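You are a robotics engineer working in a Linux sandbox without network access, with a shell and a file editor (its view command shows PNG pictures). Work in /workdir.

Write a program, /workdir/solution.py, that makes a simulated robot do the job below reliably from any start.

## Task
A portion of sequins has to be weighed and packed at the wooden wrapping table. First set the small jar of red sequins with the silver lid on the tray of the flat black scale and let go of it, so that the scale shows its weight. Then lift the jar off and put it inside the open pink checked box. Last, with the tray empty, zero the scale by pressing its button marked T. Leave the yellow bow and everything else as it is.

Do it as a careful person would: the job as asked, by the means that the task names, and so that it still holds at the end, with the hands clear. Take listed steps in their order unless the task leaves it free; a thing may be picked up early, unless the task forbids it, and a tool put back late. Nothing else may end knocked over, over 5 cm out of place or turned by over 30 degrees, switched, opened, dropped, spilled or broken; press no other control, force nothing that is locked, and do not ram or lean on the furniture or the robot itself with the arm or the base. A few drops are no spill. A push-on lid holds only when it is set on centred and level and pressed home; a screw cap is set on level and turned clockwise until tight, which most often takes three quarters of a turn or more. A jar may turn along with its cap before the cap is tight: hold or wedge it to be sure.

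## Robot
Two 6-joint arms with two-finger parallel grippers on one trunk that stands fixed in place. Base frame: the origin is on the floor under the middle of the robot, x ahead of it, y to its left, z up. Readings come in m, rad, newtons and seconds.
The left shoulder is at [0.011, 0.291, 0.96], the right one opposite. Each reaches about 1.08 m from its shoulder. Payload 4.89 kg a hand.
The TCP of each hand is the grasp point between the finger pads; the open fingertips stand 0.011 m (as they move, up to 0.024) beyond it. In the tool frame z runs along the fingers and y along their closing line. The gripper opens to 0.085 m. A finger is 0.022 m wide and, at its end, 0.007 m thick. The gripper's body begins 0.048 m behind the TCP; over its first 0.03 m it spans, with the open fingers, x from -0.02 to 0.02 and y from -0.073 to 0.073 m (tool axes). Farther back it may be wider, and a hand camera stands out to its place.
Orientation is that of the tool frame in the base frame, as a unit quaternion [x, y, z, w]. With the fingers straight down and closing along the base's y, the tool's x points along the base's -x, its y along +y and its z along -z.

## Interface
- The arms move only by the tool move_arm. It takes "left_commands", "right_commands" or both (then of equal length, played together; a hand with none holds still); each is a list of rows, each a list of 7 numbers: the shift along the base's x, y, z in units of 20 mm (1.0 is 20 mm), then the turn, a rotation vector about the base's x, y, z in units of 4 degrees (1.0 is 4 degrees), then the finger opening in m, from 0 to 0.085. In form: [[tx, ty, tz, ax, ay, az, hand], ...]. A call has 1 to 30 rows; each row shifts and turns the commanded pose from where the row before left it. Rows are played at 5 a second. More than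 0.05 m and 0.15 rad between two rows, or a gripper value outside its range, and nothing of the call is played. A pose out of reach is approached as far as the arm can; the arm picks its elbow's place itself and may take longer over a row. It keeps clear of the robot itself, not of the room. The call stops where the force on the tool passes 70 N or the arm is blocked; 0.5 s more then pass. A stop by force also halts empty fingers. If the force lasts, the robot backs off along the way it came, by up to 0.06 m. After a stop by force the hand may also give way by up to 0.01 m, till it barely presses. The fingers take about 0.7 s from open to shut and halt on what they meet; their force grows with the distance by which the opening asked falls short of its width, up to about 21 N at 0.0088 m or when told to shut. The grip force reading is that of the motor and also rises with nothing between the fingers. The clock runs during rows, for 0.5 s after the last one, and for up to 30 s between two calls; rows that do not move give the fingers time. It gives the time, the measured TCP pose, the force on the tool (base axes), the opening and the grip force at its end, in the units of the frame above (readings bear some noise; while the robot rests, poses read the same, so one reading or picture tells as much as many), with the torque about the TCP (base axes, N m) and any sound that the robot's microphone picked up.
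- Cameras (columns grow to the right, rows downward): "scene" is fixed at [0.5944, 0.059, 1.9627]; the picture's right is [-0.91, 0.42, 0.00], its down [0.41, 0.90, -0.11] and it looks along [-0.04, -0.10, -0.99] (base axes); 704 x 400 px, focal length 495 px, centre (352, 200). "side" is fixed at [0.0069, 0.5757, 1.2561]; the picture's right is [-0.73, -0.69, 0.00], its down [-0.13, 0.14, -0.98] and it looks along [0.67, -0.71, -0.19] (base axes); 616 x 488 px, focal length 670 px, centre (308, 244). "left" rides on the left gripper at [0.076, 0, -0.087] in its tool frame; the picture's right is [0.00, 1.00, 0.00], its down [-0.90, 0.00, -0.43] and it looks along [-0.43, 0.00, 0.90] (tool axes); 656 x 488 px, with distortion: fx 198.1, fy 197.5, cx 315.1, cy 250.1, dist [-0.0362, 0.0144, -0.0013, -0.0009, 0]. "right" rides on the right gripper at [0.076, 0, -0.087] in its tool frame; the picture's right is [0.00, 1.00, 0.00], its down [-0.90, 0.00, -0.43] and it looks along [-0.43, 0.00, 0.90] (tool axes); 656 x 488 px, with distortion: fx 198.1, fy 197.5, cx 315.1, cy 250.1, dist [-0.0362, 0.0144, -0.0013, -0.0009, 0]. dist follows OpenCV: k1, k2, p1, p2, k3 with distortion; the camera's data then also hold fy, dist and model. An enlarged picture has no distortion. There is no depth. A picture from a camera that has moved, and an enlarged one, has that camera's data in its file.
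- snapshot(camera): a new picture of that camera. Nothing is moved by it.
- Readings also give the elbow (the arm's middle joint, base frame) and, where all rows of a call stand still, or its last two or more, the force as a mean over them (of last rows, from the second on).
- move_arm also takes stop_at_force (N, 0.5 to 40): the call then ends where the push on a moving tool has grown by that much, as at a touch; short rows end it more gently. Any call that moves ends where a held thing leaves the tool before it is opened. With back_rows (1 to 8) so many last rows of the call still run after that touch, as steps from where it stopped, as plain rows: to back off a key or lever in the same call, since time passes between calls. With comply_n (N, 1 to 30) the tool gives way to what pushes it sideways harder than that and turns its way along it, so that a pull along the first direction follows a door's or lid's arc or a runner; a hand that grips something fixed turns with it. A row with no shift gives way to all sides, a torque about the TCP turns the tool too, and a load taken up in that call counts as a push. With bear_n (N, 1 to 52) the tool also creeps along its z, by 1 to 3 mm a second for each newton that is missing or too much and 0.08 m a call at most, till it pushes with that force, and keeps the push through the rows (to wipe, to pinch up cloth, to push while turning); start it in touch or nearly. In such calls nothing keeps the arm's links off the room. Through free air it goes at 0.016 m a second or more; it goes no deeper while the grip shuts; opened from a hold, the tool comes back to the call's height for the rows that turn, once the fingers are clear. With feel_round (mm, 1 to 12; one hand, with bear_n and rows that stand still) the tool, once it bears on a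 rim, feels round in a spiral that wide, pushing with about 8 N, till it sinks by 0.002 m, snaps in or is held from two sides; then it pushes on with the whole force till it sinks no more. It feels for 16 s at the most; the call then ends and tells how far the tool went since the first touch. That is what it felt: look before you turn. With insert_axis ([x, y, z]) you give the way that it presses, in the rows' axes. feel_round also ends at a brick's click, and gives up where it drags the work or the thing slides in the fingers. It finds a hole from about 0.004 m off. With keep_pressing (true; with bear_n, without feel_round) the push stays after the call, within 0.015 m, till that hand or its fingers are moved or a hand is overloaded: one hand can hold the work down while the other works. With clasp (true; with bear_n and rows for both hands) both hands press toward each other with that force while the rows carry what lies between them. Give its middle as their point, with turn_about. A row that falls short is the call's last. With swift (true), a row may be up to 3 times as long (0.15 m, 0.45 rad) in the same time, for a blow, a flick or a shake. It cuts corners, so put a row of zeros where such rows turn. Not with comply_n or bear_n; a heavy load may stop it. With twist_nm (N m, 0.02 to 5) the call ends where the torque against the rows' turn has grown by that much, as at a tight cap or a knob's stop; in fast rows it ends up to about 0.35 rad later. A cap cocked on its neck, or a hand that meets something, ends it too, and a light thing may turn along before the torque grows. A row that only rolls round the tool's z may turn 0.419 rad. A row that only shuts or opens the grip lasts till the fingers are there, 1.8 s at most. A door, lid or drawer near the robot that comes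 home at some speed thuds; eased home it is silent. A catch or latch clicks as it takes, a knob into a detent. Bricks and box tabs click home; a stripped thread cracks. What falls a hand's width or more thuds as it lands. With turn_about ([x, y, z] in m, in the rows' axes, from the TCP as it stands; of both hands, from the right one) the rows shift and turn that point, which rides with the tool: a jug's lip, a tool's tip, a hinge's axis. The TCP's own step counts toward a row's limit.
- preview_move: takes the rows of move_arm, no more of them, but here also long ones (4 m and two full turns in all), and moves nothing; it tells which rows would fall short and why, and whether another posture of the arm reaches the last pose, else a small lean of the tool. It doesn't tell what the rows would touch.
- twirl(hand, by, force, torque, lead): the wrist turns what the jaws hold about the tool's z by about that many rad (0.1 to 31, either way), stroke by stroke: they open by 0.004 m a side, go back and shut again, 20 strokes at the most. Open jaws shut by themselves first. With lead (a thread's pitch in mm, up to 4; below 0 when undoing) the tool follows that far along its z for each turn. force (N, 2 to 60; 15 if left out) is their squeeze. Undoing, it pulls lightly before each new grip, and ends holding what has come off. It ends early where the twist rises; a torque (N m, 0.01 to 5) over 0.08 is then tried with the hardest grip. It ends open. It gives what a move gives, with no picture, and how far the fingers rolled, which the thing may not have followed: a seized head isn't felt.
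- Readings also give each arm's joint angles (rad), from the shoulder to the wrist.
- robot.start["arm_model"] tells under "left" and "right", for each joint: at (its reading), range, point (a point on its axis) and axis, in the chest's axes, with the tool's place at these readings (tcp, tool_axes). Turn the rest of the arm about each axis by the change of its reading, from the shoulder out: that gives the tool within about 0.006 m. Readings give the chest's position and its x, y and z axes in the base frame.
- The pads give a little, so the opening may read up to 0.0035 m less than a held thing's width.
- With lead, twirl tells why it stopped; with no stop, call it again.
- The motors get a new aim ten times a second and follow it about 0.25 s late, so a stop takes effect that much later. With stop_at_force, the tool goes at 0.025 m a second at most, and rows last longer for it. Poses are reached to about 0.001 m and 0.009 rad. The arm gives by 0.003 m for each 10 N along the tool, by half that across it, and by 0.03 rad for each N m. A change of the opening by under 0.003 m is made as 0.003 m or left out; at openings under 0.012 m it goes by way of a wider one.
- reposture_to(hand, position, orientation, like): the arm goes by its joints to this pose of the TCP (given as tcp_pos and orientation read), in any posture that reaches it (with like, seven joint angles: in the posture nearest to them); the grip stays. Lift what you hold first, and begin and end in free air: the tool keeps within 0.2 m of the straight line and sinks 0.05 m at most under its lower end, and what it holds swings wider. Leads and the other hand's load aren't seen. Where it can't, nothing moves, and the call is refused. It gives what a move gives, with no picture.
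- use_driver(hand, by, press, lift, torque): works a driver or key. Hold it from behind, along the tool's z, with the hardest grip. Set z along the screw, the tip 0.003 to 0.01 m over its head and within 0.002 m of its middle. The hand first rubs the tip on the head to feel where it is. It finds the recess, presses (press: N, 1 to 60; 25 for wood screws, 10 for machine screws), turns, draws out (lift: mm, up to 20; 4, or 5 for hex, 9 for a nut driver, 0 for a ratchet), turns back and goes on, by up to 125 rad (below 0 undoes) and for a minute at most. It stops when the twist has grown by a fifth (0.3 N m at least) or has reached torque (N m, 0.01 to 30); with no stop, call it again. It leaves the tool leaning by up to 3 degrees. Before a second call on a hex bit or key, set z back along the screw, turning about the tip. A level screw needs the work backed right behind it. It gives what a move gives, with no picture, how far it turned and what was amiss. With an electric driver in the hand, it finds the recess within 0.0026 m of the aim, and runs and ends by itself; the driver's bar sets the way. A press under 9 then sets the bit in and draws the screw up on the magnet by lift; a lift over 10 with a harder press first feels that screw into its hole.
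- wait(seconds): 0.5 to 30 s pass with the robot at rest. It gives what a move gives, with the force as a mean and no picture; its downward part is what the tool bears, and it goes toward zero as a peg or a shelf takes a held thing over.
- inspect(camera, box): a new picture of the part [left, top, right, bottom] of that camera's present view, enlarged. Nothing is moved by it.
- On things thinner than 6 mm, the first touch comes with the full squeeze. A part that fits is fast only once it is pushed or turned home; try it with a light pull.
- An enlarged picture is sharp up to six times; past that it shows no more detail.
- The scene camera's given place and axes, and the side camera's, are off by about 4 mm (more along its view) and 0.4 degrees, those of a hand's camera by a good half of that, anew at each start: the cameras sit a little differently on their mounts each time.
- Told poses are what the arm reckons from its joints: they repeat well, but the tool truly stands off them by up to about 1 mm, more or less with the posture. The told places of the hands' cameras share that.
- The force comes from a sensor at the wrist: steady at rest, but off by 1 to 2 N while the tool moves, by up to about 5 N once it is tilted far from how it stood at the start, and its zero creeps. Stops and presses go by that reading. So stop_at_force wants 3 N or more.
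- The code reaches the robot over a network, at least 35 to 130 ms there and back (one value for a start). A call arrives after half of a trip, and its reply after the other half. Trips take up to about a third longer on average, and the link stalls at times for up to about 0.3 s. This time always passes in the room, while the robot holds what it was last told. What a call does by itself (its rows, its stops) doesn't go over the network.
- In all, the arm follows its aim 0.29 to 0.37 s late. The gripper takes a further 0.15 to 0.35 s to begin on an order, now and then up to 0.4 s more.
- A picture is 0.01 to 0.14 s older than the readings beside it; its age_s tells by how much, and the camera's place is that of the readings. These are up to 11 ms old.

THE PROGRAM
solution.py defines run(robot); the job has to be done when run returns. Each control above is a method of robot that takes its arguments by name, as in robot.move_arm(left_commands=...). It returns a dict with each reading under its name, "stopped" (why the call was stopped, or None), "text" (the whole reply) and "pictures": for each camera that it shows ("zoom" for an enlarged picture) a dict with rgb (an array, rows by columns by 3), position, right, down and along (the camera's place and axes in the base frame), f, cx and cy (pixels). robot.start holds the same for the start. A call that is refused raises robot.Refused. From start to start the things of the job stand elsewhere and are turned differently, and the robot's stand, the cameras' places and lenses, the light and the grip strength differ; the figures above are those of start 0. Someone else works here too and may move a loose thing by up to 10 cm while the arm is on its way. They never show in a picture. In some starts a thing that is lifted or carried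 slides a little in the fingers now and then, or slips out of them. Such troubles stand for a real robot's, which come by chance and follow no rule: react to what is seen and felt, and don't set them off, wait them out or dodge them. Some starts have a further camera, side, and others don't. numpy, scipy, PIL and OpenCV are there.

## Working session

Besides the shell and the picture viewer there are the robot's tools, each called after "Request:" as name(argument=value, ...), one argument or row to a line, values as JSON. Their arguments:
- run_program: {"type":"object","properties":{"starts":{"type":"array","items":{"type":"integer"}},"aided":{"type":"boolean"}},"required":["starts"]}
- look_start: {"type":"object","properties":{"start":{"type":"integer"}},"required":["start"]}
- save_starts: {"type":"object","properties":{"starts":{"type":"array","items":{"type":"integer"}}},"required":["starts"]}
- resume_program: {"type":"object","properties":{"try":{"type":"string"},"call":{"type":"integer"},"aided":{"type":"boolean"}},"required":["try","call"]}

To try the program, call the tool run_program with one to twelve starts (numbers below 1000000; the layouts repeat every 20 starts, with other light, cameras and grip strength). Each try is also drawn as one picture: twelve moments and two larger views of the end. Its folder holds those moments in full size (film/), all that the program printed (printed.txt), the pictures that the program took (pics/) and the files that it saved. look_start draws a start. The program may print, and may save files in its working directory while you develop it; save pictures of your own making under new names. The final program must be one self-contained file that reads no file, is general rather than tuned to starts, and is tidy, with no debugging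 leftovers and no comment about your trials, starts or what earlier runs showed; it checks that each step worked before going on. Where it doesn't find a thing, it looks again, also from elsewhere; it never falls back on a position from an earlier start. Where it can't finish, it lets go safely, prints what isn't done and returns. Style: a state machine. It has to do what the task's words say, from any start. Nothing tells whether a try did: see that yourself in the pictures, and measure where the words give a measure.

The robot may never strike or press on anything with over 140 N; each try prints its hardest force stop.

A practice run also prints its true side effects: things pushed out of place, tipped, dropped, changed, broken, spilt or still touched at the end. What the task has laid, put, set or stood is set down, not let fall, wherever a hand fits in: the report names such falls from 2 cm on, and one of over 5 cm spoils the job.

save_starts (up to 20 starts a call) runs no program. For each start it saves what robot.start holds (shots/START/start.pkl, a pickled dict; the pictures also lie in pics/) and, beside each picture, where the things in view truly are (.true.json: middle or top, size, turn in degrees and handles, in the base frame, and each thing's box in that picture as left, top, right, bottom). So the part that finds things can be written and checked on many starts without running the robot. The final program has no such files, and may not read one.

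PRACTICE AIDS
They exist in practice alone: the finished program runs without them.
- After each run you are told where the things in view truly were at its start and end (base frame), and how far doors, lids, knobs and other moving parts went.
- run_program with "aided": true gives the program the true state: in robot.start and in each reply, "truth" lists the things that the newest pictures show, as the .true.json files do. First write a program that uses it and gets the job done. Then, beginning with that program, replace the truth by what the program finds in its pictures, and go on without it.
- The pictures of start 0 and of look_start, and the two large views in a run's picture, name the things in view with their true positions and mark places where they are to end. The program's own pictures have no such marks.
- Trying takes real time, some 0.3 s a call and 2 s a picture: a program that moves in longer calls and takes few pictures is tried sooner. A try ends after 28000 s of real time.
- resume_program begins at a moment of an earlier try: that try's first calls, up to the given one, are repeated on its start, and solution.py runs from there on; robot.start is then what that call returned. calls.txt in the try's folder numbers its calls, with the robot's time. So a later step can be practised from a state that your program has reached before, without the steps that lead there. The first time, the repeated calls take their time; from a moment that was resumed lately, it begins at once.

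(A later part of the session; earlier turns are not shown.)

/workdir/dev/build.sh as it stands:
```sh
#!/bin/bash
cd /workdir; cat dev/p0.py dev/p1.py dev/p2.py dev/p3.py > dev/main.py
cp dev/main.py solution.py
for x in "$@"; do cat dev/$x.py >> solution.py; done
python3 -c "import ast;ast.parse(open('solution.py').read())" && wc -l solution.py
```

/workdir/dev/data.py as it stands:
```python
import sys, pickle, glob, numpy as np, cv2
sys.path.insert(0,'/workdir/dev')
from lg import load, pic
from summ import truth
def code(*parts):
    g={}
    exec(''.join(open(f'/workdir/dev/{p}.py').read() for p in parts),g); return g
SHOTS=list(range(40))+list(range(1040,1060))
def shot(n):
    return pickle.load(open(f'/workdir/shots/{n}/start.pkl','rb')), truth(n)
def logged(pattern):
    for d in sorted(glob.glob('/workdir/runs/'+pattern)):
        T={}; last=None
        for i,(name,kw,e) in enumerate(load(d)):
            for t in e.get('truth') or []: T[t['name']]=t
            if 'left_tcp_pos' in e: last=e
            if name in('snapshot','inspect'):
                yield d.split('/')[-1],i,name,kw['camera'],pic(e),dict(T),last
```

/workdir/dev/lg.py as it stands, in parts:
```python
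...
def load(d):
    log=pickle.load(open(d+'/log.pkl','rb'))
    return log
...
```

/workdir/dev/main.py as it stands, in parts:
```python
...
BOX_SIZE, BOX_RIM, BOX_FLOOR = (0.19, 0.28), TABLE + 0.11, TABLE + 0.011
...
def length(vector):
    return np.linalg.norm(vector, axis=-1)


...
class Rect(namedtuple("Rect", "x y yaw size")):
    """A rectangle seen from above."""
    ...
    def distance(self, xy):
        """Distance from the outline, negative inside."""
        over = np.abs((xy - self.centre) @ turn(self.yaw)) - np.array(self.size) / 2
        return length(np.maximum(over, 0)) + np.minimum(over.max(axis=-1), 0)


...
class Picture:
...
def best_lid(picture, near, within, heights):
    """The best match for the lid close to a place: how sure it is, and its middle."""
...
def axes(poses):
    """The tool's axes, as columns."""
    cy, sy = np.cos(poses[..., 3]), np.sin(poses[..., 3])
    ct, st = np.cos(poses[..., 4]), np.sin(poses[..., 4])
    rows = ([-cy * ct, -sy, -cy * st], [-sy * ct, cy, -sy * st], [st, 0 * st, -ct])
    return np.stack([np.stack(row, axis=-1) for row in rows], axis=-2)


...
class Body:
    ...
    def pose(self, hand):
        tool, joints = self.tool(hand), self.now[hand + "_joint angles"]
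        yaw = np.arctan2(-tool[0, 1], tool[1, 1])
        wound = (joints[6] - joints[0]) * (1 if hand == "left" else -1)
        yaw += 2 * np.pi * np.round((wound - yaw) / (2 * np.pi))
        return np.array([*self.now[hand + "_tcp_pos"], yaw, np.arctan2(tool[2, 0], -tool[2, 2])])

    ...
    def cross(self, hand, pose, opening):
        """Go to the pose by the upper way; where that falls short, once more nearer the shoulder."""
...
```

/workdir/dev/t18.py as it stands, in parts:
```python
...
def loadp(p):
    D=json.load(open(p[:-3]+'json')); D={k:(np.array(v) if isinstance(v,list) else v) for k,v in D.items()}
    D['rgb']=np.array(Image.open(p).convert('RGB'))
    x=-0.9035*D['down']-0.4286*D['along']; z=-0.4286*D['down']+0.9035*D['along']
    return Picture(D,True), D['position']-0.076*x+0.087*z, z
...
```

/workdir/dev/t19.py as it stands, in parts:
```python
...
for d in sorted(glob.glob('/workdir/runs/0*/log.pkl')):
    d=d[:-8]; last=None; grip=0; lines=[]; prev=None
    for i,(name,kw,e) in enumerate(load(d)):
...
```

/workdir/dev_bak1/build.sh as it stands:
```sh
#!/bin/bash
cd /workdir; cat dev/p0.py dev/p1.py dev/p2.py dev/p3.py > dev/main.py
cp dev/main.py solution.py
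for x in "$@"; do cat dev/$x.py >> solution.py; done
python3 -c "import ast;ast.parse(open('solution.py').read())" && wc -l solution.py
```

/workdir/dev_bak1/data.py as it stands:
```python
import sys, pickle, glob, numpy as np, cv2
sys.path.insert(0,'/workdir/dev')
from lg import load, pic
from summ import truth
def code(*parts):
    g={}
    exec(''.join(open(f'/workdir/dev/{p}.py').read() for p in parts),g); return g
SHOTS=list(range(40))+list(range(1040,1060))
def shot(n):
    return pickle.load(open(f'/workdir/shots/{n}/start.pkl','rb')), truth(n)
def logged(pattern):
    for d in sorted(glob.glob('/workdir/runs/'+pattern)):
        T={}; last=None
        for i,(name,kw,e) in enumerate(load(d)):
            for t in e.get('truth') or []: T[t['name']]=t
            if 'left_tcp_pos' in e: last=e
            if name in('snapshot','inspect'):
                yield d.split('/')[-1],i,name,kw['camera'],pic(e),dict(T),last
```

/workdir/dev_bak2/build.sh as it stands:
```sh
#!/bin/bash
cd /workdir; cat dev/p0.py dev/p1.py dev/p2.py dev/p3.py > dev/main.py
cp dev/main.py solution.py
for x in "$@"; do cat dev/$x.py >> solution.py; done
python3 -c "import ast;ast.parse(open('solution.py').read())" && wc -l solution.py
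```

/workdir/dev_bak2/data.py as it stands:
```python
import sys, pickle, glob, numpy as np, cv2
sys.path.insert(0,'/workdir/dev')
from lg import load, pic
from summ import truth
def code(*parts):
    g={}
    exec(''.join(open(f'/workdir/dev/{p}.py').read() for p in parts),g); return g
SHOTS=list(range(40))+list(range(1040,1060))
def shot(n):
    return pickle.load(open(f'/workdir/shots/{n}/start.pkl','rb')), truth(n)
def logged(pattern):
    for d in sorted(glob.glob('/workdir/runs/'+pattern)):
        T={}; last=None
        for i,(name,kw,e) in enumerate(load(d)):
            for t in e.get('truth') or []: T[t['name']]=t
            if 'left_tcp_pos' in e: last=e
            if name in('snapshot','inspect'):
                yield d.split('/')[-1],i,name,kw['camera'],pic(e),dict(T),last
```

```bash
cd /workdir; sed -i "s#d=d\[:-8\]; last=None#d=d[:-8]\n    if d.split('/')[-1]<'006': continue\n    last=None#" dev/t19.py; python3 dev/t19.py | cut -c1-330
```

```text
006_start16 #12 lean12 [ 1. -6.] t0 | #16* lean12 [ -0. -32.] t1 | #37 lean34 [ 0. -5.] t0 | #64 lean-1 [ 0. -5.] t0
006_start3 #12 lean-0 [-0. -5.] t0 | #14* lean-0 [ -0. -48.] t1 | #16* lean0 [-29. -32.] t68 | #19* lean0 [-34. -21.] t90
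006_start4 #18 lean0 [-1. -6.] t0 | #43 lean24 [-0. -5.] t0 | #47* lean24 [ -3. -32.] t1 | #70 lean12 [ 0. -5.] t0
007_start16 #17 lean34 [-1. -6.] t0 | #21* lean34 [ -1. -18.] t0 | #36 lean-0 [ 0. -5.] t0 | #40* lean-0 [  1. -15.] t1 | #54 lean0 [ 2. -5.] t0 | #83 lean34 [-1. -6.] t0
007_start3 #16 lean-0 [-1. -5.] t0 | #48 lean24 [-2. -4.] t0 | #50* lean24 [ -2. -17.] t0 | #64 lean24 [-3. -5.] t0
008_start12 #16 lean-0 [ 4. -6.] t0 | #22* lean0 [  4. -16.] t0 | #50 lean12 [ 4. -5.] t0
008_start13 #69 lean12 [ 1. -4.] t0 | #73* lean12 [ -0. -18.] t0 | #92 lean0 [-2. -6.] t0 | #127 lean34 [ 3. -4.] t0
008_start15 #16 lean0 [-0. -5.] t0 | #22* lean0 [  0. -17.] t0 | #53 lean12 [-0. -6.] t0 | #61* lean12 [  0. -36.] t0 | #80 lean12 [-1. -5.] t0
008_start17 #18 lean0 [-3. -4.] t0 | #61 lean24 [ 2. -5.] t0 | #84 lean24 [-1. -7.] t90 | #103 lean-42 [-5. -5.] t90 | #105* lean48 [-7.  5.] t1 | #121 lean12 [ 2. -5.] t0 | #125* lean12 [  4. -17.] t0 | #139 lean12 [ 3. -5.] t0
008_start18 #16 lean-0 [ 2. -4.] t0 | #48 lean24 [ 2. -5.] t0 | #54* lean24 [  6. -17.] t0 | #56* lean24 [  7. -29.] t0 | #76 lean12 [ 3. -6.] t0
008_start6 #16 lean-0 [ 1. -6.] t0 | #48 lean12 [ 1. -6.] t0 | #58* lean12 [  1. -16.] t1 | #68* lean12 [ -1. -21.] t1
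008_start8 #14 lean24 [ 0. -6.] t0 | #44 lean34 [ 1. -5.] t0 | #56* lean34 [ -9. -36.] t0 | #60* lean34 [-10. -48.] t0 | #74 lean12 [-0. -5.] t0 | #90* lean12 [  0. -11.] t1
009_start21 #18 lean0 [-2. -4.] t0 | #36 lean-42 [-1. -6.] t90 | #38* lean48 [-6.  1.] t2 | #53 lean0 [-0. -5.] t0 | #78 lean24 [ 1. -5.] t0
009_start23 #24 lean0 [ 2. -5.] t0 | #50 lean-42 [-6. -6.] t90 | #52* lean48 [-7.  5.] t1 | #72 lean24 [ 1. -5.] t0
009_start25 #16 lean-0 [-2. -5.] t0 | #36 lean-22 [-4. -5.] t90 | #38* lean68 [-5.  3.] t1 | #53 lean0 [-2. -5.] t0 | #92 lean34 [ 1. -5.] t0 | #111 lean12 [11. -7.] t18 | #113* lean12 [  9. -37.] t11 | #127* lean12 [  8. -42.] t13 | #200 lean24 [ 0. -5.] t90 | #224 lean-42 [ -2. -11.] t90 | #226* lean48 [-12.   3.] t5 | #241 le
009_start27 #16 lean-0 [ 2. -5.] t0 | #34 lean-32 [-3. -6.] t90 | #37* lean58 [-4.  1.] t3 | #52 lean0 [ 1. -5.] t0 | #82 lean12 [ 3. -6.] t0
009_start29 #18 lean0 [-0. -4.] t0 | #57 lean-42 [-4. -6.] t90 | #59* lean48 [-7.  2.] t1 | #74 lean-0 [ 2. -4.] t0 | #106 lean11 [ 1. -5.] t0
009_start30 #22 lean-0 [ 0. -4.] t0 | #42 lean-32 [-1. -5.] t90 | #44* lean58 [-2.  2.] t2 | #59 lean0 [ 2. -5.] t0 | #93 lean24 [ 1. -5.] t1 | #164 lean-42 [-1. -6.] t90 | #166* lean48 [-6.  0.] t1 | #181 lean24 [ 1. -5.] t0
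010_start21 #18 lean24 [-1. -6.] t0 | #36 lean-42 [-3. -6.] t90 | #38* lean48 [-6.  2.] t1 | #53 lean-0 [-1. -5.] t0 | #88 lean24 [-0. -5.] t0
010_start23 #18 lean0 [ 2. -5.] t0 | #36 lean-32 [-2. -6.] t90 | #38* lean58 [-9.  1.] t0 | #53 lean-0 [ 1. -5.] t0 | #81 lean24 [-1. -5.] t0 | #101 lean0 [-1. -6.] t90 | #122 lean-32 [ 2. -6.] t90 | #125* lean53 [-5. -2.] t6 | #142 lean34 [ 0. -5.] t0
010_start25 #18 lean0 [-3. -5.] t0 | #36 lean-22 [ 1. -5.] t90 | #38* lean68 [-6. -1.] t0 | #58 lean-0 [-1. -5.] t0 | #97 lean34 [ 0. -4.] t0 | #136 lean-41 [ 1. -6.] t90 | #138* lean48 [-6. -2.] t1 | #154 lean24 [ 2. -5.] t0 | #158* lean24 [  0. -18.] t0 | #160* lean24 [  0. -28.] t0 | #179 lean24 [ 2. -6.] t0
010_start27 #16 lean-0 [ 1. -5.] t0 | #34 lean-32 [ 2. -6.] t90 | #37* lean58 [-4. -4.] t1 | #52 lean-0 [ 0. -6.] t0 | #82 lean-0 [ 1. -6.] t0 | #99 lean0 [ 2. -4.] t0 | #116 lean-0 [ 1. -4.] t0 | #133 lean-0 [ 1. -5.] t0 | #150 lean-0 [ 1. -5.] t0 | #167 lean-0 [ 1. -5.] t0 | #184 lean0 [ 1. -5.] t0 | #201 lean0 [ 2. -5.] t0 | 
010_start29 #16 lean-0 [ 1. -5.] t0 | #34 lean-42 [ 0. -5.] t90 | #38* lean48 [-6. -2.] t0 | #53 lean0 [ 2. -5.] t0 | #75 lean12 [ 1. -6.] t0 | #99 lean-0 [ 1. -5.] t90 | #123 lean-42 [-0. -5.] t90 | #125* lean48 [-5. -2.] t3 | #140 lean12 [ 0. -6.] t0
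010_start30 #18 lean-0 [ 2. -5.] t0 | #36 lean-42 [ 1. -5.] t90 | #38* lean48 [-3. -1.] t1 | #53 lean-0 [ 1. -4.] t0 | #87 lean24 [ 1. -6.] t0
011_start19 #18 lean35 [ 2. -5.] t0 | #58 lean11 [-0. -4.] t0 | #62* lean12 [  0. -11.] t1
011_start44 #20 lean34 [-0. -6.] t0 | #52 lean24 [ 4. -5.] t0 | #81 lean12 [ 0. -6.] t1 | #83* lean12 [  0. -26.] t1 | #98 lean12 [ 2. -5.] t0
011_start46 #18 lean-0 [ 4. -4.] t0 | #28* lean-0 [  0. -15.] t2 | #42 lean-0 [ 3. -4.] t0 | #46* lean-0 [ -8. -18.] t0 | #63 lean12 [ 4. -5.] t0 | #75* lean12 [ 4. -9.] t1 | #92 lean24 [ 3. -6.] t0
012_start62 #18 lean-0 [-1. -5.] t0 | #36 lean-42 [ 1. -6.] t90 | #38* lean48 [-6. -1.] t1 | #53 lean-0 [-0. -6.] t0 | #77 lean34 [ 2. -5.] t0 | #122 lean-42 [ 2. -5.] t90 | #124* lean48 [-6. -1.] t1 | #139 lean12 [ 1. -5.] t0
012_start64 #20 lean1 [ 4. -6.] t0 | #38 lean-42 [ 2. -6.] t90 | #40* lean48 [-6. -3.] t1 | #55 lean-0 [ 2. -5.] t0 | #80 lean24 [ 1. -5.] t0 | #98 lean-42 [-2. -6.] t78 | #102* lean37 [-7.  1.] t0 | #122 lean34 [ 0. -5.] t0
012_start66 #22 lean-0 [ 2. -5.] t0 | #41 lean-42 [ 5. -5.] t90 | #43* lean48 [-3. -6.] t0 | #63 lean12 [ 2. -5.] t0 | #111 lean-42 [ 3. -6.] t90 | #113* lean48 [-5. -4.] t2 | #128 lean12 [ 3. -5.] t0
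012_start71 #18 lean0 [ 2. -5.] t0 | #37 lean-42 [ 2. -5.] t90 | #39* lean48 [-7. -1.] t0 | #63 lean12 [ 4. -5.] t0
012_start73 #16 lean0 [-2. -5.] t0 | #34 lean-32 [-1. -7.] t90 | #36* lean58 [-4.  1.] t0 | #56 lean24 [ 1. -4.] t0 | #100 lean-42 [ 2. -6.] t90 | #102* lean48 [-6. -1.] t3 | #117 lean12 [-1. -6.] t0 | #121* lean12 [ -1. -16.] t2 | #125* lean12 [ -1. -25.] t0 | #139 lean12 [-0. -5.] t0
013_start21 #18 lean24 [-1. -4.] t0 | #36 lean-42 [-1. -5.] t90 | #38* lean48 [-6.  1.] t0 | #53 lean0 [-2. -5.] t0 | #86 lean24 [-0. -4.] t0
013_start71 #18 lean-0 [ 3. -4.] t0 | #37 lean-32 [ 3. -5.] t90 | #39* lean58 [-7. -2.] t1 | #59 lean12 [ 1. -5.] t0 | #88 lean34 [-4. -7.] t80 | #116 lean-42 [ 2. -6.] t90 | #118* lean48 [-5. -0.] t1 | #133 lean12 [ 5. -4.] t0
014_start71 #19 lean-0 [ 2. -4.] t0 | #39 lean-42 [ 1. -5.] t90 | #41* lean48 [-7. -2.] t0 | #61 lean12 [ 2. -5.] t0 | #82 lean34 [ 7. -8.] t79 | #113 lean-42 [ 3. -7.] t90 | #115* lean48 [-6. -2.] t0 | #131 lean12 [ 3. -5.] t0
014_start79 #19 lean-0 [-3. -6.] t0 | #38 lean-42 [ 1. -5.] t90 | #40* lean48 [-4. -1.] t3 | #60 lean12 [-1. -5.] t0 | #116 lean-42 [ 1. -5.] t90 | #118* lean48 [-5. -1.] t0 | #133 lean12 [ 1. -6.] t0
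014_start82 #23 lean-0 [-4. -6.] t0 | #42 lean-42 [-1. -6.] t90 | #44* lean48 [-5.  0.] t1 | #64 lean24 [ 0. -6.] t0 | #116 lean-42 [-1. -5.] t90 | #118* lean48 [-4.  0.] t0 | #134 lean12 [-1. -6.] t0
1184 {'name': 'sequin jar', 'centre': [0.585, -0.073, 0.912], 'size': [0.049, 0.047, 0.064], 'yaw': 24.0, 'tilt': 0, 'foot_top_z': [0.88, 0.944]}
```

```bash
cd /workdir; dev/build.sh wrap
```

```text
1316 solution.py
```

Request:
run_program(
  starts=[217,222],
  aided=true,
)

```text
start 217: the program ran to its end; ended at 121 s after 92 calls; force stops 0; side effects: none; picture: runs/018_start217/film.png
truly, at the start (base frame, m): sequin jar middle [0.661, 0.026, 0.912], turned 63.0 degrees; postal scale pan top [0.768, 0.17, 0.898], turned -90.0 degrees; bow box middle [0.734, -0.235, 0.935], turned 169.0 degrees; postal scale tare button middle [0.664, 0.115, 0.899], slid to -0.0 (shut 0.0, open 0.002)
truly, at the end (base frame, m): sequin jar middle [0.76, -0.232, 0.923], turned 15.0 degrees; postal scale pan top [0.768, 0.17, 0.898], turned -90.0 degrees; bow box middle [0.734, -0.235, 0.935], turned 169.0 degrees; postal scale tare button middle [0.664, 0.115, 0.899], slid to -0.0 (shut 0.0, open 0.002); lid middle [0.63, 0.6, 0.979], turned 90.0 degrees; glue stick middle [0.61, 0.34, 0.928], turned 90.0 degrees; brush glass middle [0.65, 0.48, 0.926], turned 90.0 degrees; wooden plaque middle [0.58, -0.6, 0.889], turned 90.0 degrees; paste jar middle [0.63, 0.6, 0.931], turned 90.0 degrees
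truly, parts that move: postal scale tare button slides from 0 (shut) to 2 (open) mm: -0 at the start, -0 to 1.7 on the way, -0 at the end; rivets drawer slides from 0 (shut) to 105 (open) mm: 0 at the start, 0 to 0 on the way, 0 at the end; spare keys drawer slides from 0 (shut) to 105 (open) mm: 0 at the start, 0 to 0 on the way, 0 at the end; clips drawer slides from 0 (shut) to 105 (open) mm: 0 at the start, 0 to 0 on the way, 0 at the end; staples drawer slides from 0 (shut) to 105 (open) mm: 0 at the start, 0 to 0 on the way, 0 at the end; pegs drawer slides from 0 (shut) to 105 (open) mm: 0 at the start, 0 to 0 on the way, 0 at the end; chains drawer slides from 0 (shut) to 105 (open) mm: -0 at the start, -0 to -0 on the way, -0 at the end; dowels drawer slides from 0 (shut) to 105 (open) mm: 0 at the start, 0 to 0 on the way, 0 at the end
Jar weighed and packed, scale zeroed.
sur sea app app gra car set wit wei app gra car set wit tar fin

start 222: the program ran to its end; ended at 238 s after 178 calls; force stops 0; side effects: none; picture: runs/018_start222/film.png
truly, at the start (base frame, m): sequin jar middle [0.591, 0.145, 0.912], turned -107.0 degrees; postal scale pan top [0.768, 0.22, 0.898], turned -90.0 degrees; bow box middle [0.682, -0.287, 0.935], turned 147.0 degrees; postal scale tare button middle [0.664, 0.165, 0.899], slid to -0.0 (shut 0.0, open 0.002); envelope middle [0.683, -0.284, 0.889], turned 146.0 degrees; envelope middle [0.678, -0.286, 0.885], turned 148.0 degrees; glue stick middle [0.61, 0.39, 0.928], turned 90.0 degrees
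truly, at the end (base frame, m): sequin jar middle [0.683, -0.281, 0.923], turned 38.0 degrees; postal scale pan top [0.768, 0.22, 0.898], turned -90.0 degrees; bow box middle [0.682, -0.287, 0.935], turned 147.0 degrees; postal scale tare button middle [0.664, 0.165, 0.899], slid to -0.0 (shut 0.0, open 0.002); glue stick middle [0.61, 0.39, 0.928], turned 90.0 degrees; wooden plaque middle [0.58, -0.55, 0.889], turned 90.0 degrees; lid middle [0.63, 0.65, 0.979], turned 90.0 degrees; brush glass middle [0.65, 0.53, 0.926], turned 90.0 degrees; paste jar middle [0.63, 0.65, 0.931], turned 90.0 degrees; paint bottle middle [0.404, -0.857, 1.249], turned 179.0 degrees; paint bottle middle [0.463, -0.852, 1.249], turned 179.0 degrees; paint bottle middle [0.304, -0.861, 1.249], turned 174.0 degrees; envelope middle [0.678, -0.286, 0.885], turned 148.0 degrees; paint bottle middle [0.518, -0.861, 1.249], turned -173.0 degrees; envelope middle [0.683, -0.284, 0.889], turned 146.0 degrees; paint bottle middle [0.252, -0.854, 1.249], turned 179.0 degrees
truly, parts that move: postal scale tare button slides from 0 (shut) to 2 (open) mm: -0 at the start, -0 to 1.6 on the way, -0 at the end; pegs drawer slides from 0 (shut) to 105 (open) mm: 0 at the start, 0 to 0 on the way, 0 at the end; chains drawer slides from 0 (shut) to 105 (open) mm: -0 at the start, -0 to -0 on the way, -0 at the end; bumpers drawer slides from 0 (shut) to 105 (open) mm: 0 at the start, 0 to 0 on the way, 0 at the end; corks drawer slides from 0 (shut) to 105 (open) mm: 0 at the start, 0 to 0 on the way, 0 at the end; dowels drawer slides from 0 (shut) to 105 (open) mm: 0 at the start, 0 to 0 on the way, 0 at the end; bulbs drawer slides from 0 (shut) to 105 (open) mm: 0 at the start, 0 to 0 on the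 way, 0 at the end; rivets drawer slides from 0 (shut) to 105 (open) mm: 0 at the start, 0 to 0 on the way, 0 at the end
Jar weighed and packed, scale zeroed.
sur sea app gra car car* set wit wei app gra car car* wit app gra car wit appL gra car set wit appL gra car set wit app gra car set wit tar fin
```

```bash
cd /workdir; grep -n "== weigh" runs/018_start222/trace.txt; awk '/== weigh/{f=1} f' runs/018_start222/trace.txt | grep -v "standing_jar\|== decide" | cut -c1-230 | head -90
```

```text
54:== weigh jar Jar(xy=array([0.767, 0.218]), heading=None) slide 0.008 
== weigh jar Jar(xy=array([0.767, 0.218]), heading=None) slide 0.008 
   #40 wait t=50.1 l n=0 p=[0.7663, 0.2179, 1.0246] op=0.0851 F=[-0.1, 0.3, -0.2] ([0.767, 0.218, 0.93], 0)  
       shows_weight True
       route to [ 0.703 -0.296  1.082  2.094  0.593] zmax 1.082 n=46 strain 0.0
== approach jar Jar(xy=array([0.767, 0.218]), heading=None) slide 0.008 Plan(cost=np.float64(1.4900911990404904), hand='left', grip=array([0.767, 0.218, 0.935, 1.047, 0.593]), goal=array([ 0.703, -0.296,  0.928,  2.094,  0.593]))
   #43 move t=54.5 l n=16 p=[0.7671, 0.2175, 1.0257] op=0.0851 F=[-0.4, 1.1, 0.5] ([0.767, 0.218, 0.93], 0)  
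   #45 move t=57.8 l n=10 p=[0.7663, 0.2179, 0.9842] op=0.0851 F=[-0.6, 0.5, 0.2] ([0.767, 0.218, 0.93], 0)  
== grasp jar Jar(xy=array([0.767, 0.218]), heading=None) slide 0.008 
   #47 move t=59.2 l n=1 p=[0.7662, 0.2178, 0.9853] op=0.0851 F=[-1.2, 0.7, 0.1] ([0.767, 0.218, 0.93], 0)  
   #48 move t=62.4 l n=12 p=[0.7661, 0.218, 0.9341] op=0.0851 F=[-0.7, 0.4, -0.1] ([0.767, 0.218, 0.93], 0)  
       best_lid 1.06 [0.767 0.219 0.961]
   #50 move t=64.9 l n=2 p=[0.7661, 0.218, 0.9344] op=0.0483 F=[-0.9, 0.7, 0.2] ([0.766, 0.219, 0.93], 0)  
       best_lid 1.01 [0.766 0.219 0.961]
== carry jar Jar(xy=array([0.767, 0.218]), heading=None) slide 0.000 
       route to [ 0.703 -0.296  1.077  2.094  0.597] zmax 1.077 n=46 strain 0.0
   #52 move t=66.2 l n=1 p=[0.7661, 0.218, 0.9468] op=0.0483 F=[-1.2, 0.8, -0.7] ([0.767, 0.219, 0.942], 1)  
       best_lid 1.02 [0.766 0.219 0.968]
== carry jar Jar(xy=array([0.767, 0.218]), heading=None) slide 0.006 
       route to [ 0.703 -0.296  1.083  2.094  0.595] zmax 1.083 n=46 strain 0.1
   #54 move t=67.5 l n=1 p=[0.766, 0.2181, 0.9529] op=0.0483 F=[-0.6, 0.6, -1.2] ([0.766, 0.219, 0.943], 0)  
       best_lid 0.97 [0.766 0.219 0.972]
   #56 move t=69.9 l n=7 p=[0.7426, 0.1636, 0.9536] op=0.0483 F=[-0.4, 0.9, -0.8] ([0.743, 0.164, 0.943], 0)  
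       best_lid 0.99 [0.743 0.165 0.975]
   #58 move t=71.7 l n=4 p=[0.7326, 0.1298, 0.9533] op=0.0483 F=[-0.5, 1.1, -0.6] ([0.733, 0.131, 0.943], 0)  
       best_lid 0.99 [0.733 0.131 0.974]
   #60 move t=73.1 l n=2 p=[0.7273, 0.1106, 0.9527] op=0.0483 F=[-0.4, 1.1, -0.9] ([0.728, 0.111, 0.942], 0)  
       best_lid 0.98 [0.727 0.112 0.974]
   #62 move t=74.5 l n=2 p=[0.7227, 0.0908, 0.953] op=0.0483 F=[-0.2, 0.8, -1.1] ([0.723, 0.092, 0.943], 0)  
       best_lid 0.97 [0.723 0.092 0.974]
   #64 move t=77.6 l n=6 p=[0.7118, 0.0287, 0.9534] op=0.0465 F=[-0.4, 1.5, -0.7] ([0.716, 0.041, 0.912], 0)  
       best_lid 0.28 [0.714 0.037 0.952]
   #66 move t=79.5 l n=5 p=[0.7049, -0.03, 0.9533] op=0.0465 F=[0.3, 1.2, 0.3] ([0.708, -0.018, 0.912], 0)  
       best_lid 0.27 [ 0.706 -0.022  0.952]
   #68 move t=81.9 l n=9 p=[0.703, -0.0759, 1.0457] op=0.0271 F=[-0.4, 1.2, -0.3] ([0.705, -0.053, 0.912], 0)  stopped in row 8 (left hand): the held thing left the tool; the commanded pose is now the 
== withdraw jar Jar(xy=array([0.767, 0.218]), heading=None) slide 0.006 
   #69 move t=84.2 l n=2 p=[0.7029, -0.0761, 1.0458] op=0.0851 F=[0.1, 0.8, -0.5] ([0.705, -0.053, 0.912], 0)  
   #70 move t=85.1 l n=1 p=[0.7029, -0.0761, 1.0458] op=0.0851 F=[0.2, 0.7, -0.7] ([0.705, -0.053, 0.912], 0)  
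       route to [ 0.682 -0.282  1.082 -1.571  0.   ] zmax 1.082 n=22 strain 0.0
   #72 move t=89.8 l n=17 p=[0.4001, 0.4597, 1.1603] op=0.0851 F=[-0.1, -0.1, -0.1] ([0.705, -0.053, 0.912], 0)  
== approach jar Jar(xy=array([ 0.704, -0.054]), heading=None) slide 0.006 Plan(cost=np.float64(0.8194805395301379), hand='right', grip=array([ 0.704, -0.054,  0.917, -1.571,  0.   ]), goal=array([ 0.682, -0.282,  0.928, -1.571,  0
   #73 move t=93.7 r n=16 p=[0.7027, -0.0539, 1.0157] op=0.0851 F=[0.2, 0.2, 0.9] ([0.705, -0.053, 0.912], 0)  
   #74 move t=94.8 r n=2 p=[0.7042, -0.0539, 1.0071] op=0.0851 F=[0.2, 0.1, 0.4] ([0.705, -0.053, 0.912], 0)  
   #76 move t=97.8 r n=9 p=[0.7052, -0.0541, 0.9667] op=0.0851 F=[0.6, 0.0, 0.4] ([0.705, -0.053, 0.912], 0)  
== grasp jar Jar(xy=array([ 0.706, -0.054]), heading=None) slide 0.006 
   #78 move t=99.2 r n=1 p=[0.7068, -0.0539, 0.9666] op=0.0851 F=[0.9, -0.4, 0.5] ([0.705, -0.053, 0.912], 0)  
   #79 move t=102.3 r n=12 p=[0.7054, -0.0544, 0.918] op=0.0851 F=[0.4, -0.1, 0.5] ([0.705, -0.053, 0.912], 0)  
       best_lid 0.95 [ 0.706 -0.056  0.941]
   #81 move t=105.1 r n=2 p=[0.7054, -0.0544, 0.9181] op=0.0476 F=[0.3, -0.2, 3.4] ([0.706, -0.053, 0.912], 0)  
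       best_lid 0.65 [ 0.706 -0.056  0.941]
== carry jar Jar(xy=array([ 0.706, -0.054]), heading=None) slide 0.000 
       route to [ 0.682 -0.282  1.077 -1.571  0.001] zmax 1.077 n=22 strain 0.0
   #83 move t=106.2 r n=1 p=[0.7054, -0.0545, 0.9277] op=0.0476 F=[0.7, -0.3, -0.4] ([0.706, -0.053, 0.922], 0)  
       best_lid 0.68 [ 0.705 -0.056  0.951]
   #85 move t=109.0 r n=8 p=[0.7096, -0.0744, 1.0036] op=0.034 F=[-0.3, 0.5, -0.2] ([0.74, -0.054, 0.903], 90)  stopped in row 8 (right hand): the held thing left the tool; the commanded pose is now the
== withdraw jar Jar(xy=array([ 0.706, -0.054]), heading=None) slide 0.000 
   #86 move t=111.1 r n=2 p=[0.7096, -0.0744, 1.0035] op=0.0851 F=[0.0, 0.4, 0.2] ([0.74, -0.055, 0.903], 90)  
   #87 move t=112.0 r n=1 p=[0.7098, -0.0744, 1.0064] op=0.0851 F=[0.4, 0.2, -0.3] ([0.74, -0.055, 0.903], 90)  
       lying_jar 1.00 [ 0.737 -0.053] 10
       route to [0.613 0.025 0.934 1.047 0.   ] zmax 0.934 n=27 strain 0.0
== approach jar Jar(xy=array([ 0.737, -0.053]), heading=np.float64(0.17453292519943295)) slide 0.000 Plan(cost=np.float64(8.083877368811775), hand='right', grip=array([ 0.737, -0.053,  0.909, -1.396,  0.   ]), goal=array([0.613, 0
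   #89 move t=115.1 r n=7 p=[0.7371, -0.0528, 1.016] op=0.0851 F=[0.5, 0.4, 0.4] ([0.74, -0.055, 0.903], 90)  
   #90 move t=116.7 r n=4 p=[0.7375, -0.0534, 0.9982] op=0.0851 F=[0.6, 0.2, 0.0] ([0.74, -0.055, 0.903], 90)  
       lying_jar 1.06 [ 0.737 -0.051] 5
   #92 move t=118.2 r n=1 p=[0.737, -0.0512, 0.9995] op=0.0851 F=[1.0, 0.1, -0.5] ([0.74, -0.055, 0.903], 90)  
       lying_jar 0.99 [ 0.739 -0.053] 5
== grasp jar Jar(xy=array([ 0.739, -0.053]), heading=np.float64(0.08726646259971647)) slide 0.000 
   #94 move t=121.5 r n=10 p=[0.7391, -0.0523, 0.9592] op=0.0851 F=[0.6, -0.6, 0.6] ([0.74, -0.055, 0.903], 90)  
   #95 move t=124.7 r n=12 p=[0.7394, -0.0523, 0.9086] op=0.0851 F=[0.8, -0.2, 0.2] ([0.74, -0.055, 0.903], 90)  
   #96 move t=127.3 r n=2 p=[0.7394, -0.0522, 0.9089] op=0.0644 F=[1.0, 0.0, 0.2] ([0.74, -0.055, 0.903], 90)  
== carry jar Jar(xy=array([ 0.739, -0.053]), heading=np.float64(0.08726646259971647)) slide 0.000 
       route to [0.613 0.025 0.934 1.047 0.   ] zmax 0.934 n=28 strain 0.0
   #97 move t=128.5 r n=2 p=[0.7394, -0.052, 0.9345] op=0.0644 F=[0.4, -0.5, -0.9] ([0.74, -0.055, 0.929], 90)  
   #99 move t=131.6 r n=11 p=[0.6877, -0.0206, 0.9334] op=0.0644 F=[0.7, -0.4, -0.8] ([0.69, -0.023, 0.928], 90)  
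   #101 move t=135.5 r n=15 p=[0.6368, 0.0112, 0.9338] op=0.0644 F=[0.7, 0.0, -1.2] ([0.64, 0.012, 0.928], 90)  
   #103 move t=138.3 r n=10 p=[0.6134, 0.0242, 0.9344] op=0.0644 F=[0.8, 0.0, -0.6] ([0.615, 0.027, 0.929], 90)  
== set_down jar Jar(xy=array([ 0.739, -0.053]), heading=np.float64(0.08726646259971647)) slide 0.000 
   #106 move t=140.8 r n=7 p=[0.6125, 0.0249, 0.9091] op=0.0644 F=[1.3, -0.1, 0.3] ([0.614, 0.028, 0.903], 90)  stopped in row 7 (right hand): the force on the tool changed by as much as was asked; the 
== withdraw jar Jar(xy=array([ 0.739, -0.053]), heading=np.float64(0.08726646259971647)) slide 0.000 
   #108 move t=142.5 r n=2 p=[0.6125, 0.0249, 0.9091] op=0.0851 F=[1.1, -0.2, 0.3] ([0.614, 0.028, 0.903], 90)  
   #109 move t=144.2 r n=5 p=[0.6121, 0.0247, 1.0074] op=0.0851 F=[0.5, 0.1, -0.5] ([0.614, 0.028, 0.903], 90)  
       lying_jar 0.99 [0.614 0.026] 150
       route to [ 0.613  0.025  0.934 -0.524  0.838] zmax 0.934 n=18 strain 0.0
== approach jar Jar(xy=array([0.614, 0.026]), heading=np.float64(2.6179938779914944)) slide 0.000 Plan(cost=np.float64(-0.5653515095976839), hand='right', grip=array([ 0.614,  0.026,  0.909, -0.524, -0.733]), goal=array([ 0.613,  
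   #111 move t=149.1 r n=16 p=[0.6141, 0.0262, 1.0144] op=0.0851 F=[0.3, -0.3, 0.2] ([0.614, 0.028, 0.903], 90)  
   #112 move t=150.6 r n=4 p=[0.6139, 0.0258, 0.9991] op=0.0851 F=[0.4, 0.2, 0.4] ([0.614, 0.028, 0.903], 90)  
       lying_jar 0.91 [0.615 0.03 ] 155
   #114 move t=152.2 r n=1 p=[0.6148, 0.0299, 0.9995] op=0.0851 F=[0.8, 0.0, -0.1] ([0.614, 0.028, 0.903], 90)  
       lying_jar 0.79 [0.616 0.03 ] 155
== grasp jar Jar(xy=array([0.616, 0.03 ]), heading=np.float64(2.705260340591211)) slide 0.000 
   #116 move t=155.7 r n=11 p=[0.6163, 0.0296, 1.0146] op=0.0851 F=[0.5, -1.0, 4.4] ([0.614, 0.028, 0.903], 90)  
```

```bash
cd /workdir; python3 dev/t19.py >/dev/null; cat > dev/t20.py <<'E'
import sys; sys.path.insert(0,'/workdir/dev')
from t18 import *
globals().update(code('p0','p1','p2'))
box=Rect(0.734,-0.235,np.radians(169),BOX_SIZE); box2=Rect(0.734,-0.235,np.radians(169+90),BOX_SIZE)
def swung(P,pose,angle):
    swing=Rotation.from_rotvec(angle*axes(pose)[:,1])
    D={k:swing.apply(P.data[k]) for k in('right','down','along')}
    return Picture(dict(P.data,position=pose[:3]+swing.apply(P.place-pose[:3]),**D),True)
for l in ['086','088','091','094','097','101','107']:
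    P,tcp,z=loadp(f'runs/017_start217/pics/{l}_right.png')
    y=P.data['right']; yaw=np.arctan2(-y[0],y[1]); x=np.cross(y,z); pose=np.array([*tcp,yaw,np.arctan2(x[2],-z[2])])
    print(l,pose,'wall',box.distance(tcp[:2]).round(3),box2.distance(tcp[:2]).round(3))
    for a in (-45,-30,-15,0,15,30,45):
        s,lid=best_lid(swung(P,pose,np.radians(a)),tcp,0.02,tcp[2]+0.027+np.arange(-0.052,0.011,0.002))
        print('    ',a,round(s,2),(1000*(lid-tcp-[0,0,0.027])).round())
E
python3 dev/t20.py
```

```text
086 [ 0.741  0.053  0.948 -2.245  0.409] wall 0.144 0.189
     -45 0.51 [  4.   6. -30.]
     -30 0.58 [  9.  13. -10.]
     -15 0.73 [ 5.  8. -2.]
     0 0.94 [1. 2. 0.]
     15 0.87 [-3. -2. -4.]
     30 0.86 [-6. -6. -4.]
     45 0.94 [ -9. -10.  -4.]
088 [ 0.741  0.018  0.959 -2.295  0.414] wall 0.11 0.155
     -45 0.48 [  4.   6. -30.]
     -30 0.56 [10. 13. -8.]
     -15 0.66 [ 6.  8. -2.]
     0 0.92 [ 0.  1. -2.]
     15 0.87 [-3. -2. -4.]
     30 0.86 [-6. -5. -6.]
     45 0.91 [-10. -10.  -4.]
091 [ 0.741 -0.006  0.995 -2.35   0.412] wall 0.086 0.131
     -45 0.46 [  5.   6. -30.]
     -30 0.54 [11. 13. -8.]
     -15 0.7 [ 6.  7. -2.]
     0 0.91 [ 0.  1. -2.]
     15 0.84 [-3. -2. -4.]
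     30 0.87 [-6. -5. -6.]
     45 0.91 [-10.  -9.  -4.]
094 [ 0.744 -0.046  1.078 -2.425  0.407] wall 0.047 0.092
     -45 0.45 [-15. -12. -28.]
     -30 0.58 [-11.  -9. -18.]
     -15 0.58 [-19. -14. -34.]
     0 0.27 [ -6.  -4. -26.]
     15 0.26 [ -5.  -4. -32.]
     30 0.25 [ -3.  -2. -34.]
     45 0.5 [ -9.  -6. -42.]
097 [ 0.761 -0.233  1.077 -2.788  0.412] wall -0.069 -0.088
     -45 0.43 [-19.  -6. -14.]
     -30 0.66 [-18.  -6. -20.]
     -15 0.55 [-19.  -6. -30.]
     0 0.39 [ -7.  -2. -26.]
     15 0.37 [ -6.  -2. -32.]
     30 0.39 [ -4.  -1. -32.]
     45 0.31 [ -2.   1. -40.]
101 [ 0.762 -0.233  0.959 -2.796  0.412] wall -0.068 -0.088
     -45 0.43 [-19.  -6. -28.]
     -30 0.61 [-14.  -4. -18.]
     -15 0.52 [ -9.  -3. -22.]
     0 0.43 [-12.  -4. -30.]
     15 0.35 [-19.  -6. -14.]
     30 0.3 [ -7.  -2. -40.]
     45 0.34 [ -9.  -0. -48.]
107 [ 0.761 -0.232  0.959 -2.788  0.413] wall -0.069 -0.087
     -45 0.46 [-19.  -6. -28.]
     -30 0.61 [-14.  -4. -18.]
     -15 0.53 [ -9.  -3. -22.]
     0 0.46 [-12.  -4. -30.]
     15 0.26 [-19.  -6. -10.]
     30 0.26 [ -5.   1. -46.]
     45 0.49 [ -9.  -4. -44.]
```

```bash
cd /workdir; cat > dev/t21.py <<'E'
import sys; sys.path.insert(0,'/workdir/dev')
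from t18 import *
from multiprocessing import Pool
globals().update(code('p0','p1','p2'))
H=pickle.load(open('dev/held.pkl','rb'))
def one(k):
    r=H[k]; T=r['T']
    if not T or T['tilt']>45: return None
    P=Picture(dict(r['pic'],rgb=cv2.imdecode(r['pic']['rgb'],1)),True); tcp=r['pose'][:3]
    res=[best_lid(P,tcp,w,tcp[2]+0.027+np.arange(-0.052,0.011,0.002)) for w in (0.009,0.02)]
    true=tcp[2]-T['centre'][2]-0.005
    return (k,true,res[0][0],tcp[2]+0.027-res[0][1][2],res[1][0],tcp[2]+0.027-res[1][1][2],length(np.array(T['centre'][:2])-tcp[:2]),r['pose'][4],T['tilt'])
if __name__=='__main__':
    cv2.setNumThreads(1)
    A=np.array([r for r in Pool(2).map(one,range(len(H)),20) if r]); np.save('dev/t21.npy',A)
    print(len(A))
    for n,(s,m) in {'narrow':(2,3),'wide':(4,5)}.items():
        ok=A[:,s]>0.4; e=np.abs(A[:,m]-A[:,1]); print(n,'unseen',(~ok).sum(),'err pct',np.percentile(e[ok],[50,90,99,100]),'n>8mm',(e[ok]>0.008).sum())
    for a in A[(A[:,4]<0.5)|(np.abs(A[:,5]-A[:,1])>0.008)]:
        r=H[int(a[0])]; print(r['run'],r['i'],'true %.0f narrow %.2f %.0f wide %.2f %.0f off %.0f lean %.0f tilt %d'%(a[1]*1e3,a[2],a[3]*1e3,a[4],a[5]*1e3,a[6]*1e3,np.degrees(a[7]),a[8]))
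E
time python3 dev/t21.py
```

```text
1160
narrow unseen 32 err pct [0.002 0.005 0.007 0.02 ] n>8mm 5
wide unseen 6 err pct [0.002 0.005 0.015 0.022] n>8mm 36
006_start4 70 true -0 narrow 0.28 8 wide 0.23 24 off 0 lean 12 tilt 0
007_start4 16 true 0 narrow 0.47 -4 wide 0.47 -4 off 1 lean 0 tilt 0
007_start4 18 true 0 narrow 0.42 -4 wide 0.42 -4 off 1 lean 0 tilt 0
007_start4 20 true 0 narrow 0.47 -4 wide 0.47 -4 off 1 lean 0 tilt 0
007_start4 33 true 1 narrow 0.46 -4 wide 0.46 -4 off 0 lean 0 tilt 1
008_start10 65 true 2 narrow 0.59 10 wide 0.59 10 off 4 lean 24 tilt 0
008_start11 73 true 0 narrow 0.48 6 wide 0.48 6 off 0 lean 12 tilt 1
008_start12 50 true 0 narrow 0.48 -2 wide 0.48 -2 off 4 lean 12 tilt 0
008_start12 64 true 0 narrow 0.49 0 wide 0.56 10 off 4 lean 12 tilt 0
008_start18 91 true 1 narrow 0.46 6 wide 0.46 6 off 2 lean 12 tilt 0
008_start18 95 true 1 narrow 0.42 2 wide 0.42 2 off 2 lean 12 tilt 0
008_start8 86 true -0 narrow 0.36 0 wide 0.36 0 off 0 lean 12 tilt 0
009_start25 111 true 2 narrow 0.43 22 wide 0.44 24 off 11 lean 12 tilt 18
009_start25 113 true 32 narrow 0.39 34 wide 0.55 46 off 9 lean 12 tilt 11
009_start25 116 true 32 narrow 0.39 34 wide 0.55 46 off 9 lean 12 tilt 11
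009_start25 119 true 33 narrow 0.37 36 wide 0.67 52 off 9 lean 12 tilt 11
009_start25 122 true 33 narrow 0.32 36 wide 0.64 50 off 9 lean 12 tilt 11
009_start25 124 true 33 narrow 0.35 34 wide 0.66 50 off 9 lean 12 tilt 12
009_start25 127 true 37 narrow 0.35 40 wide 0.51 52 off 8 lean 12 tilt 13
009_start25 129 true 37 narrow 0.41 40 wide 0.63 52 off 9 lean 12 tilt 13
009_start25 132 true 37 narrow 0.38 40 wide 0.50 50 off 8 lean 12 tilt 13
009_start25 134 true 38 narrow 0.38 40 wide 0.62 52 off 8 lean 12 tilt 14
009_start25 137 true 37 narrow 0.35 40 wide 0.49 52 off 8 lean 12 tilt 14
009_start25 139 true 37 narrow 0.41 40 wide 0.61 52 off 9 lean 12 tilt 13
009_start25 142 true 37 narrow 0.36 40 wide 0.54 52 off 8 lean 12 tilt 13
009_start25 144 true 37 narrow 0.40 40 wide 0.57 46 off 9 lean 12 tilt 13
009_start25 147 true 37 narrow 0.38 40 wide 0.52 52 off 9 lean 12 tilt 13
009_start25 149 true 37 narrow 0.38 42 wide 0.61 52 off 8 lean 13 tilt 13
009_start25 152 true 37 narrow 0.37 40 wide 0.50 52 off 8 lean 12 tilt 13
009_start25 154 true 38 narrow 0.42 40 wide 0.59 52 off 8 lean 13 tilt 14
009_start25 157 true 37 narrow 0.36 40 wide 0.53 52 off 9 lean 13 tilt 14
009_start25 159 true 38 narrow 0.42 42 wide 0.57 50 off 8 lean 13 tilt 14
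009_start25 162 true 37 narrow 0.38 40 wide 0.50 52 off 9 lean 13 tilt 14
009_start25 164 true 38 narrow 0.42 42 wide 0.56 52 off 9 lean 13 tilt 14
009_start25 167 true 37 narrow 0.36 40 wide 0.52 52 off 9 lean 13 tilt 14
009_start25 169 true 37 narrow 0.41 40 wide 0.58 52 off 8 lean 13 tilt 14
009_start25 172 true 37 narrow 0.35 40 wide 0.47 50 off 8 lean 13 tilt 14
009_start25 174 true 38 narrow 0.41 42 wide 0.58 52 off 8 lean 13 tilt 14
009_start25 177 true 37 narrow 0.36 40 wide 0.51 52 off 9 lean 12 tilt 13
009_start25 179 true 38 narrow 0.37 42 wide 0.61 52 off 8 lean 13 tilt 14
009_start25 182 true 37 narrow 0.37 40 wide 0.52 52 off 8 lean 13 tilt 14
009_start25 184 true 38 narrow 0.40 42 wide 0.58 50 off 7 lean 13 tilt 14
009_start25 187 true 37 narrow 0.36 42 wide 0.49 52 off 8 lean 13 tilt 14
009_start25 252 true 1 narrow 0.39 0 wide 0.39 0 off 2 lean 12 tilt 0
009_start30 59 true 0 narrow 0.40 0 wide 0.40 0 off 2 lean 0 tilt 0
009_start30 61 true -0 narrow 0.44 0 wide 0.44 0 off 2 lean 0 tilt 0
010_start29 156 true 1 narrow 0.38 0 wide 0.38 0 off 1 lean 12 tilt 0
011_start19 76 true 6 narrow 0.68 14 wide 0.68 14 off 1 lean 12 tilt 1
011_start44 86 true 21 narrow 0.49 24 wide 0.49 24 off 1 lean 12 tilt 1
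011_start44 98 true 0 narrow 0.33 6 wide 0.34 18 off 2 lean 12 tilt 0
011_start44 100 true -0 narrow 0.43 -2 wide 0.43 -2 off 2 lean 12 tilt 0
011_start46 63 true -0 narrow 0.46 4 wide 0.46 4 off 4 lean 12 tilt 0
011_start46 65 true -0 narrow 0.40 12 wide 0.49 18 off 4 lean 12 tilt 0
011_start46 67 true 0 narrow 0.45 12 wide 0.50 20 off 4 lean 12 tilt 0
011_start46 69 true 0 narrow 0.49 2 wide 0.49 2 off 4 lean 12 tilt 0
011_start46 71 true -0 narrow 0.49 2 wide 0.49 2 off 4 lean 12 tilt 0
011_start46 73 true -0 narrow 0.48 6 wide 0.48 6 off 4 lean 12 tilt 0
011_start46 92 true 1 narrow 0.47 4 wide 0.47 4 off 3 lean 24 tilt 0
011_start46 94 true 1 narrow 0.49 4 wide 0.49 4 off 3 lean 24 tilt 0
011_start46 96 true 1 narrow 0.45 4 wide 0.45 4 off 4 lean 24 tilt 0
011_start46 99 true 1 narrow 0.48 4 wide 0.48 4 off 3 lean 24 tilt 0
011_start46 102 true 1 narrow 0.40 4 wide 0.40 4 off 4 lean 24 tilt 0
011_start46 106 true 1 narrow 0.48 4 wide 0.48 4 off 4 lean 24 tilt 0
011_start49 18 true 1 narrow 0.44 4 wide 0.44 4 off 2 lean 0 tilt 0
011_start49 20 true 1 narrow 0.50 4 wide 0.50 4 off 2 lean 0 tilt 0
011_start49 56 true -1 narrow 0.43 2 wide 0.43 2 off 0 lean 12 tilt 0
012_start66 147 true 0 narrow 0.38 -2 wide 0.38 -2 off 3 lean 12 tilt 0
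013_start71 141 true -1 narrow 0.47 -6 wide 0.47 -6 off 6 lean 12 tilt 0
013_start71 144 true -1 narrow 0.47 -4 wide 0.47 -4 off 5 lean 12 tilt 1
013_start71 148 true -1 narrow 0.44 -4 wide 0.44 -4 off 4 lean 12 tilt 0
014_start71 146 true 0 narrow 0.44 -2 wide 0.44 -2 off 2 lean 12 tilt 0
014_start79 148 true 0 narrow 0.49 4 wide 0.49 4 off 0 lean 13 tilt 0
014_start79 152 true 1 narrow 0.43 4 wide 0.43 4 off 0 lean 12 tilt 0
real	2m46.544s
user	5m27.046s
sys	0m0.488s
```

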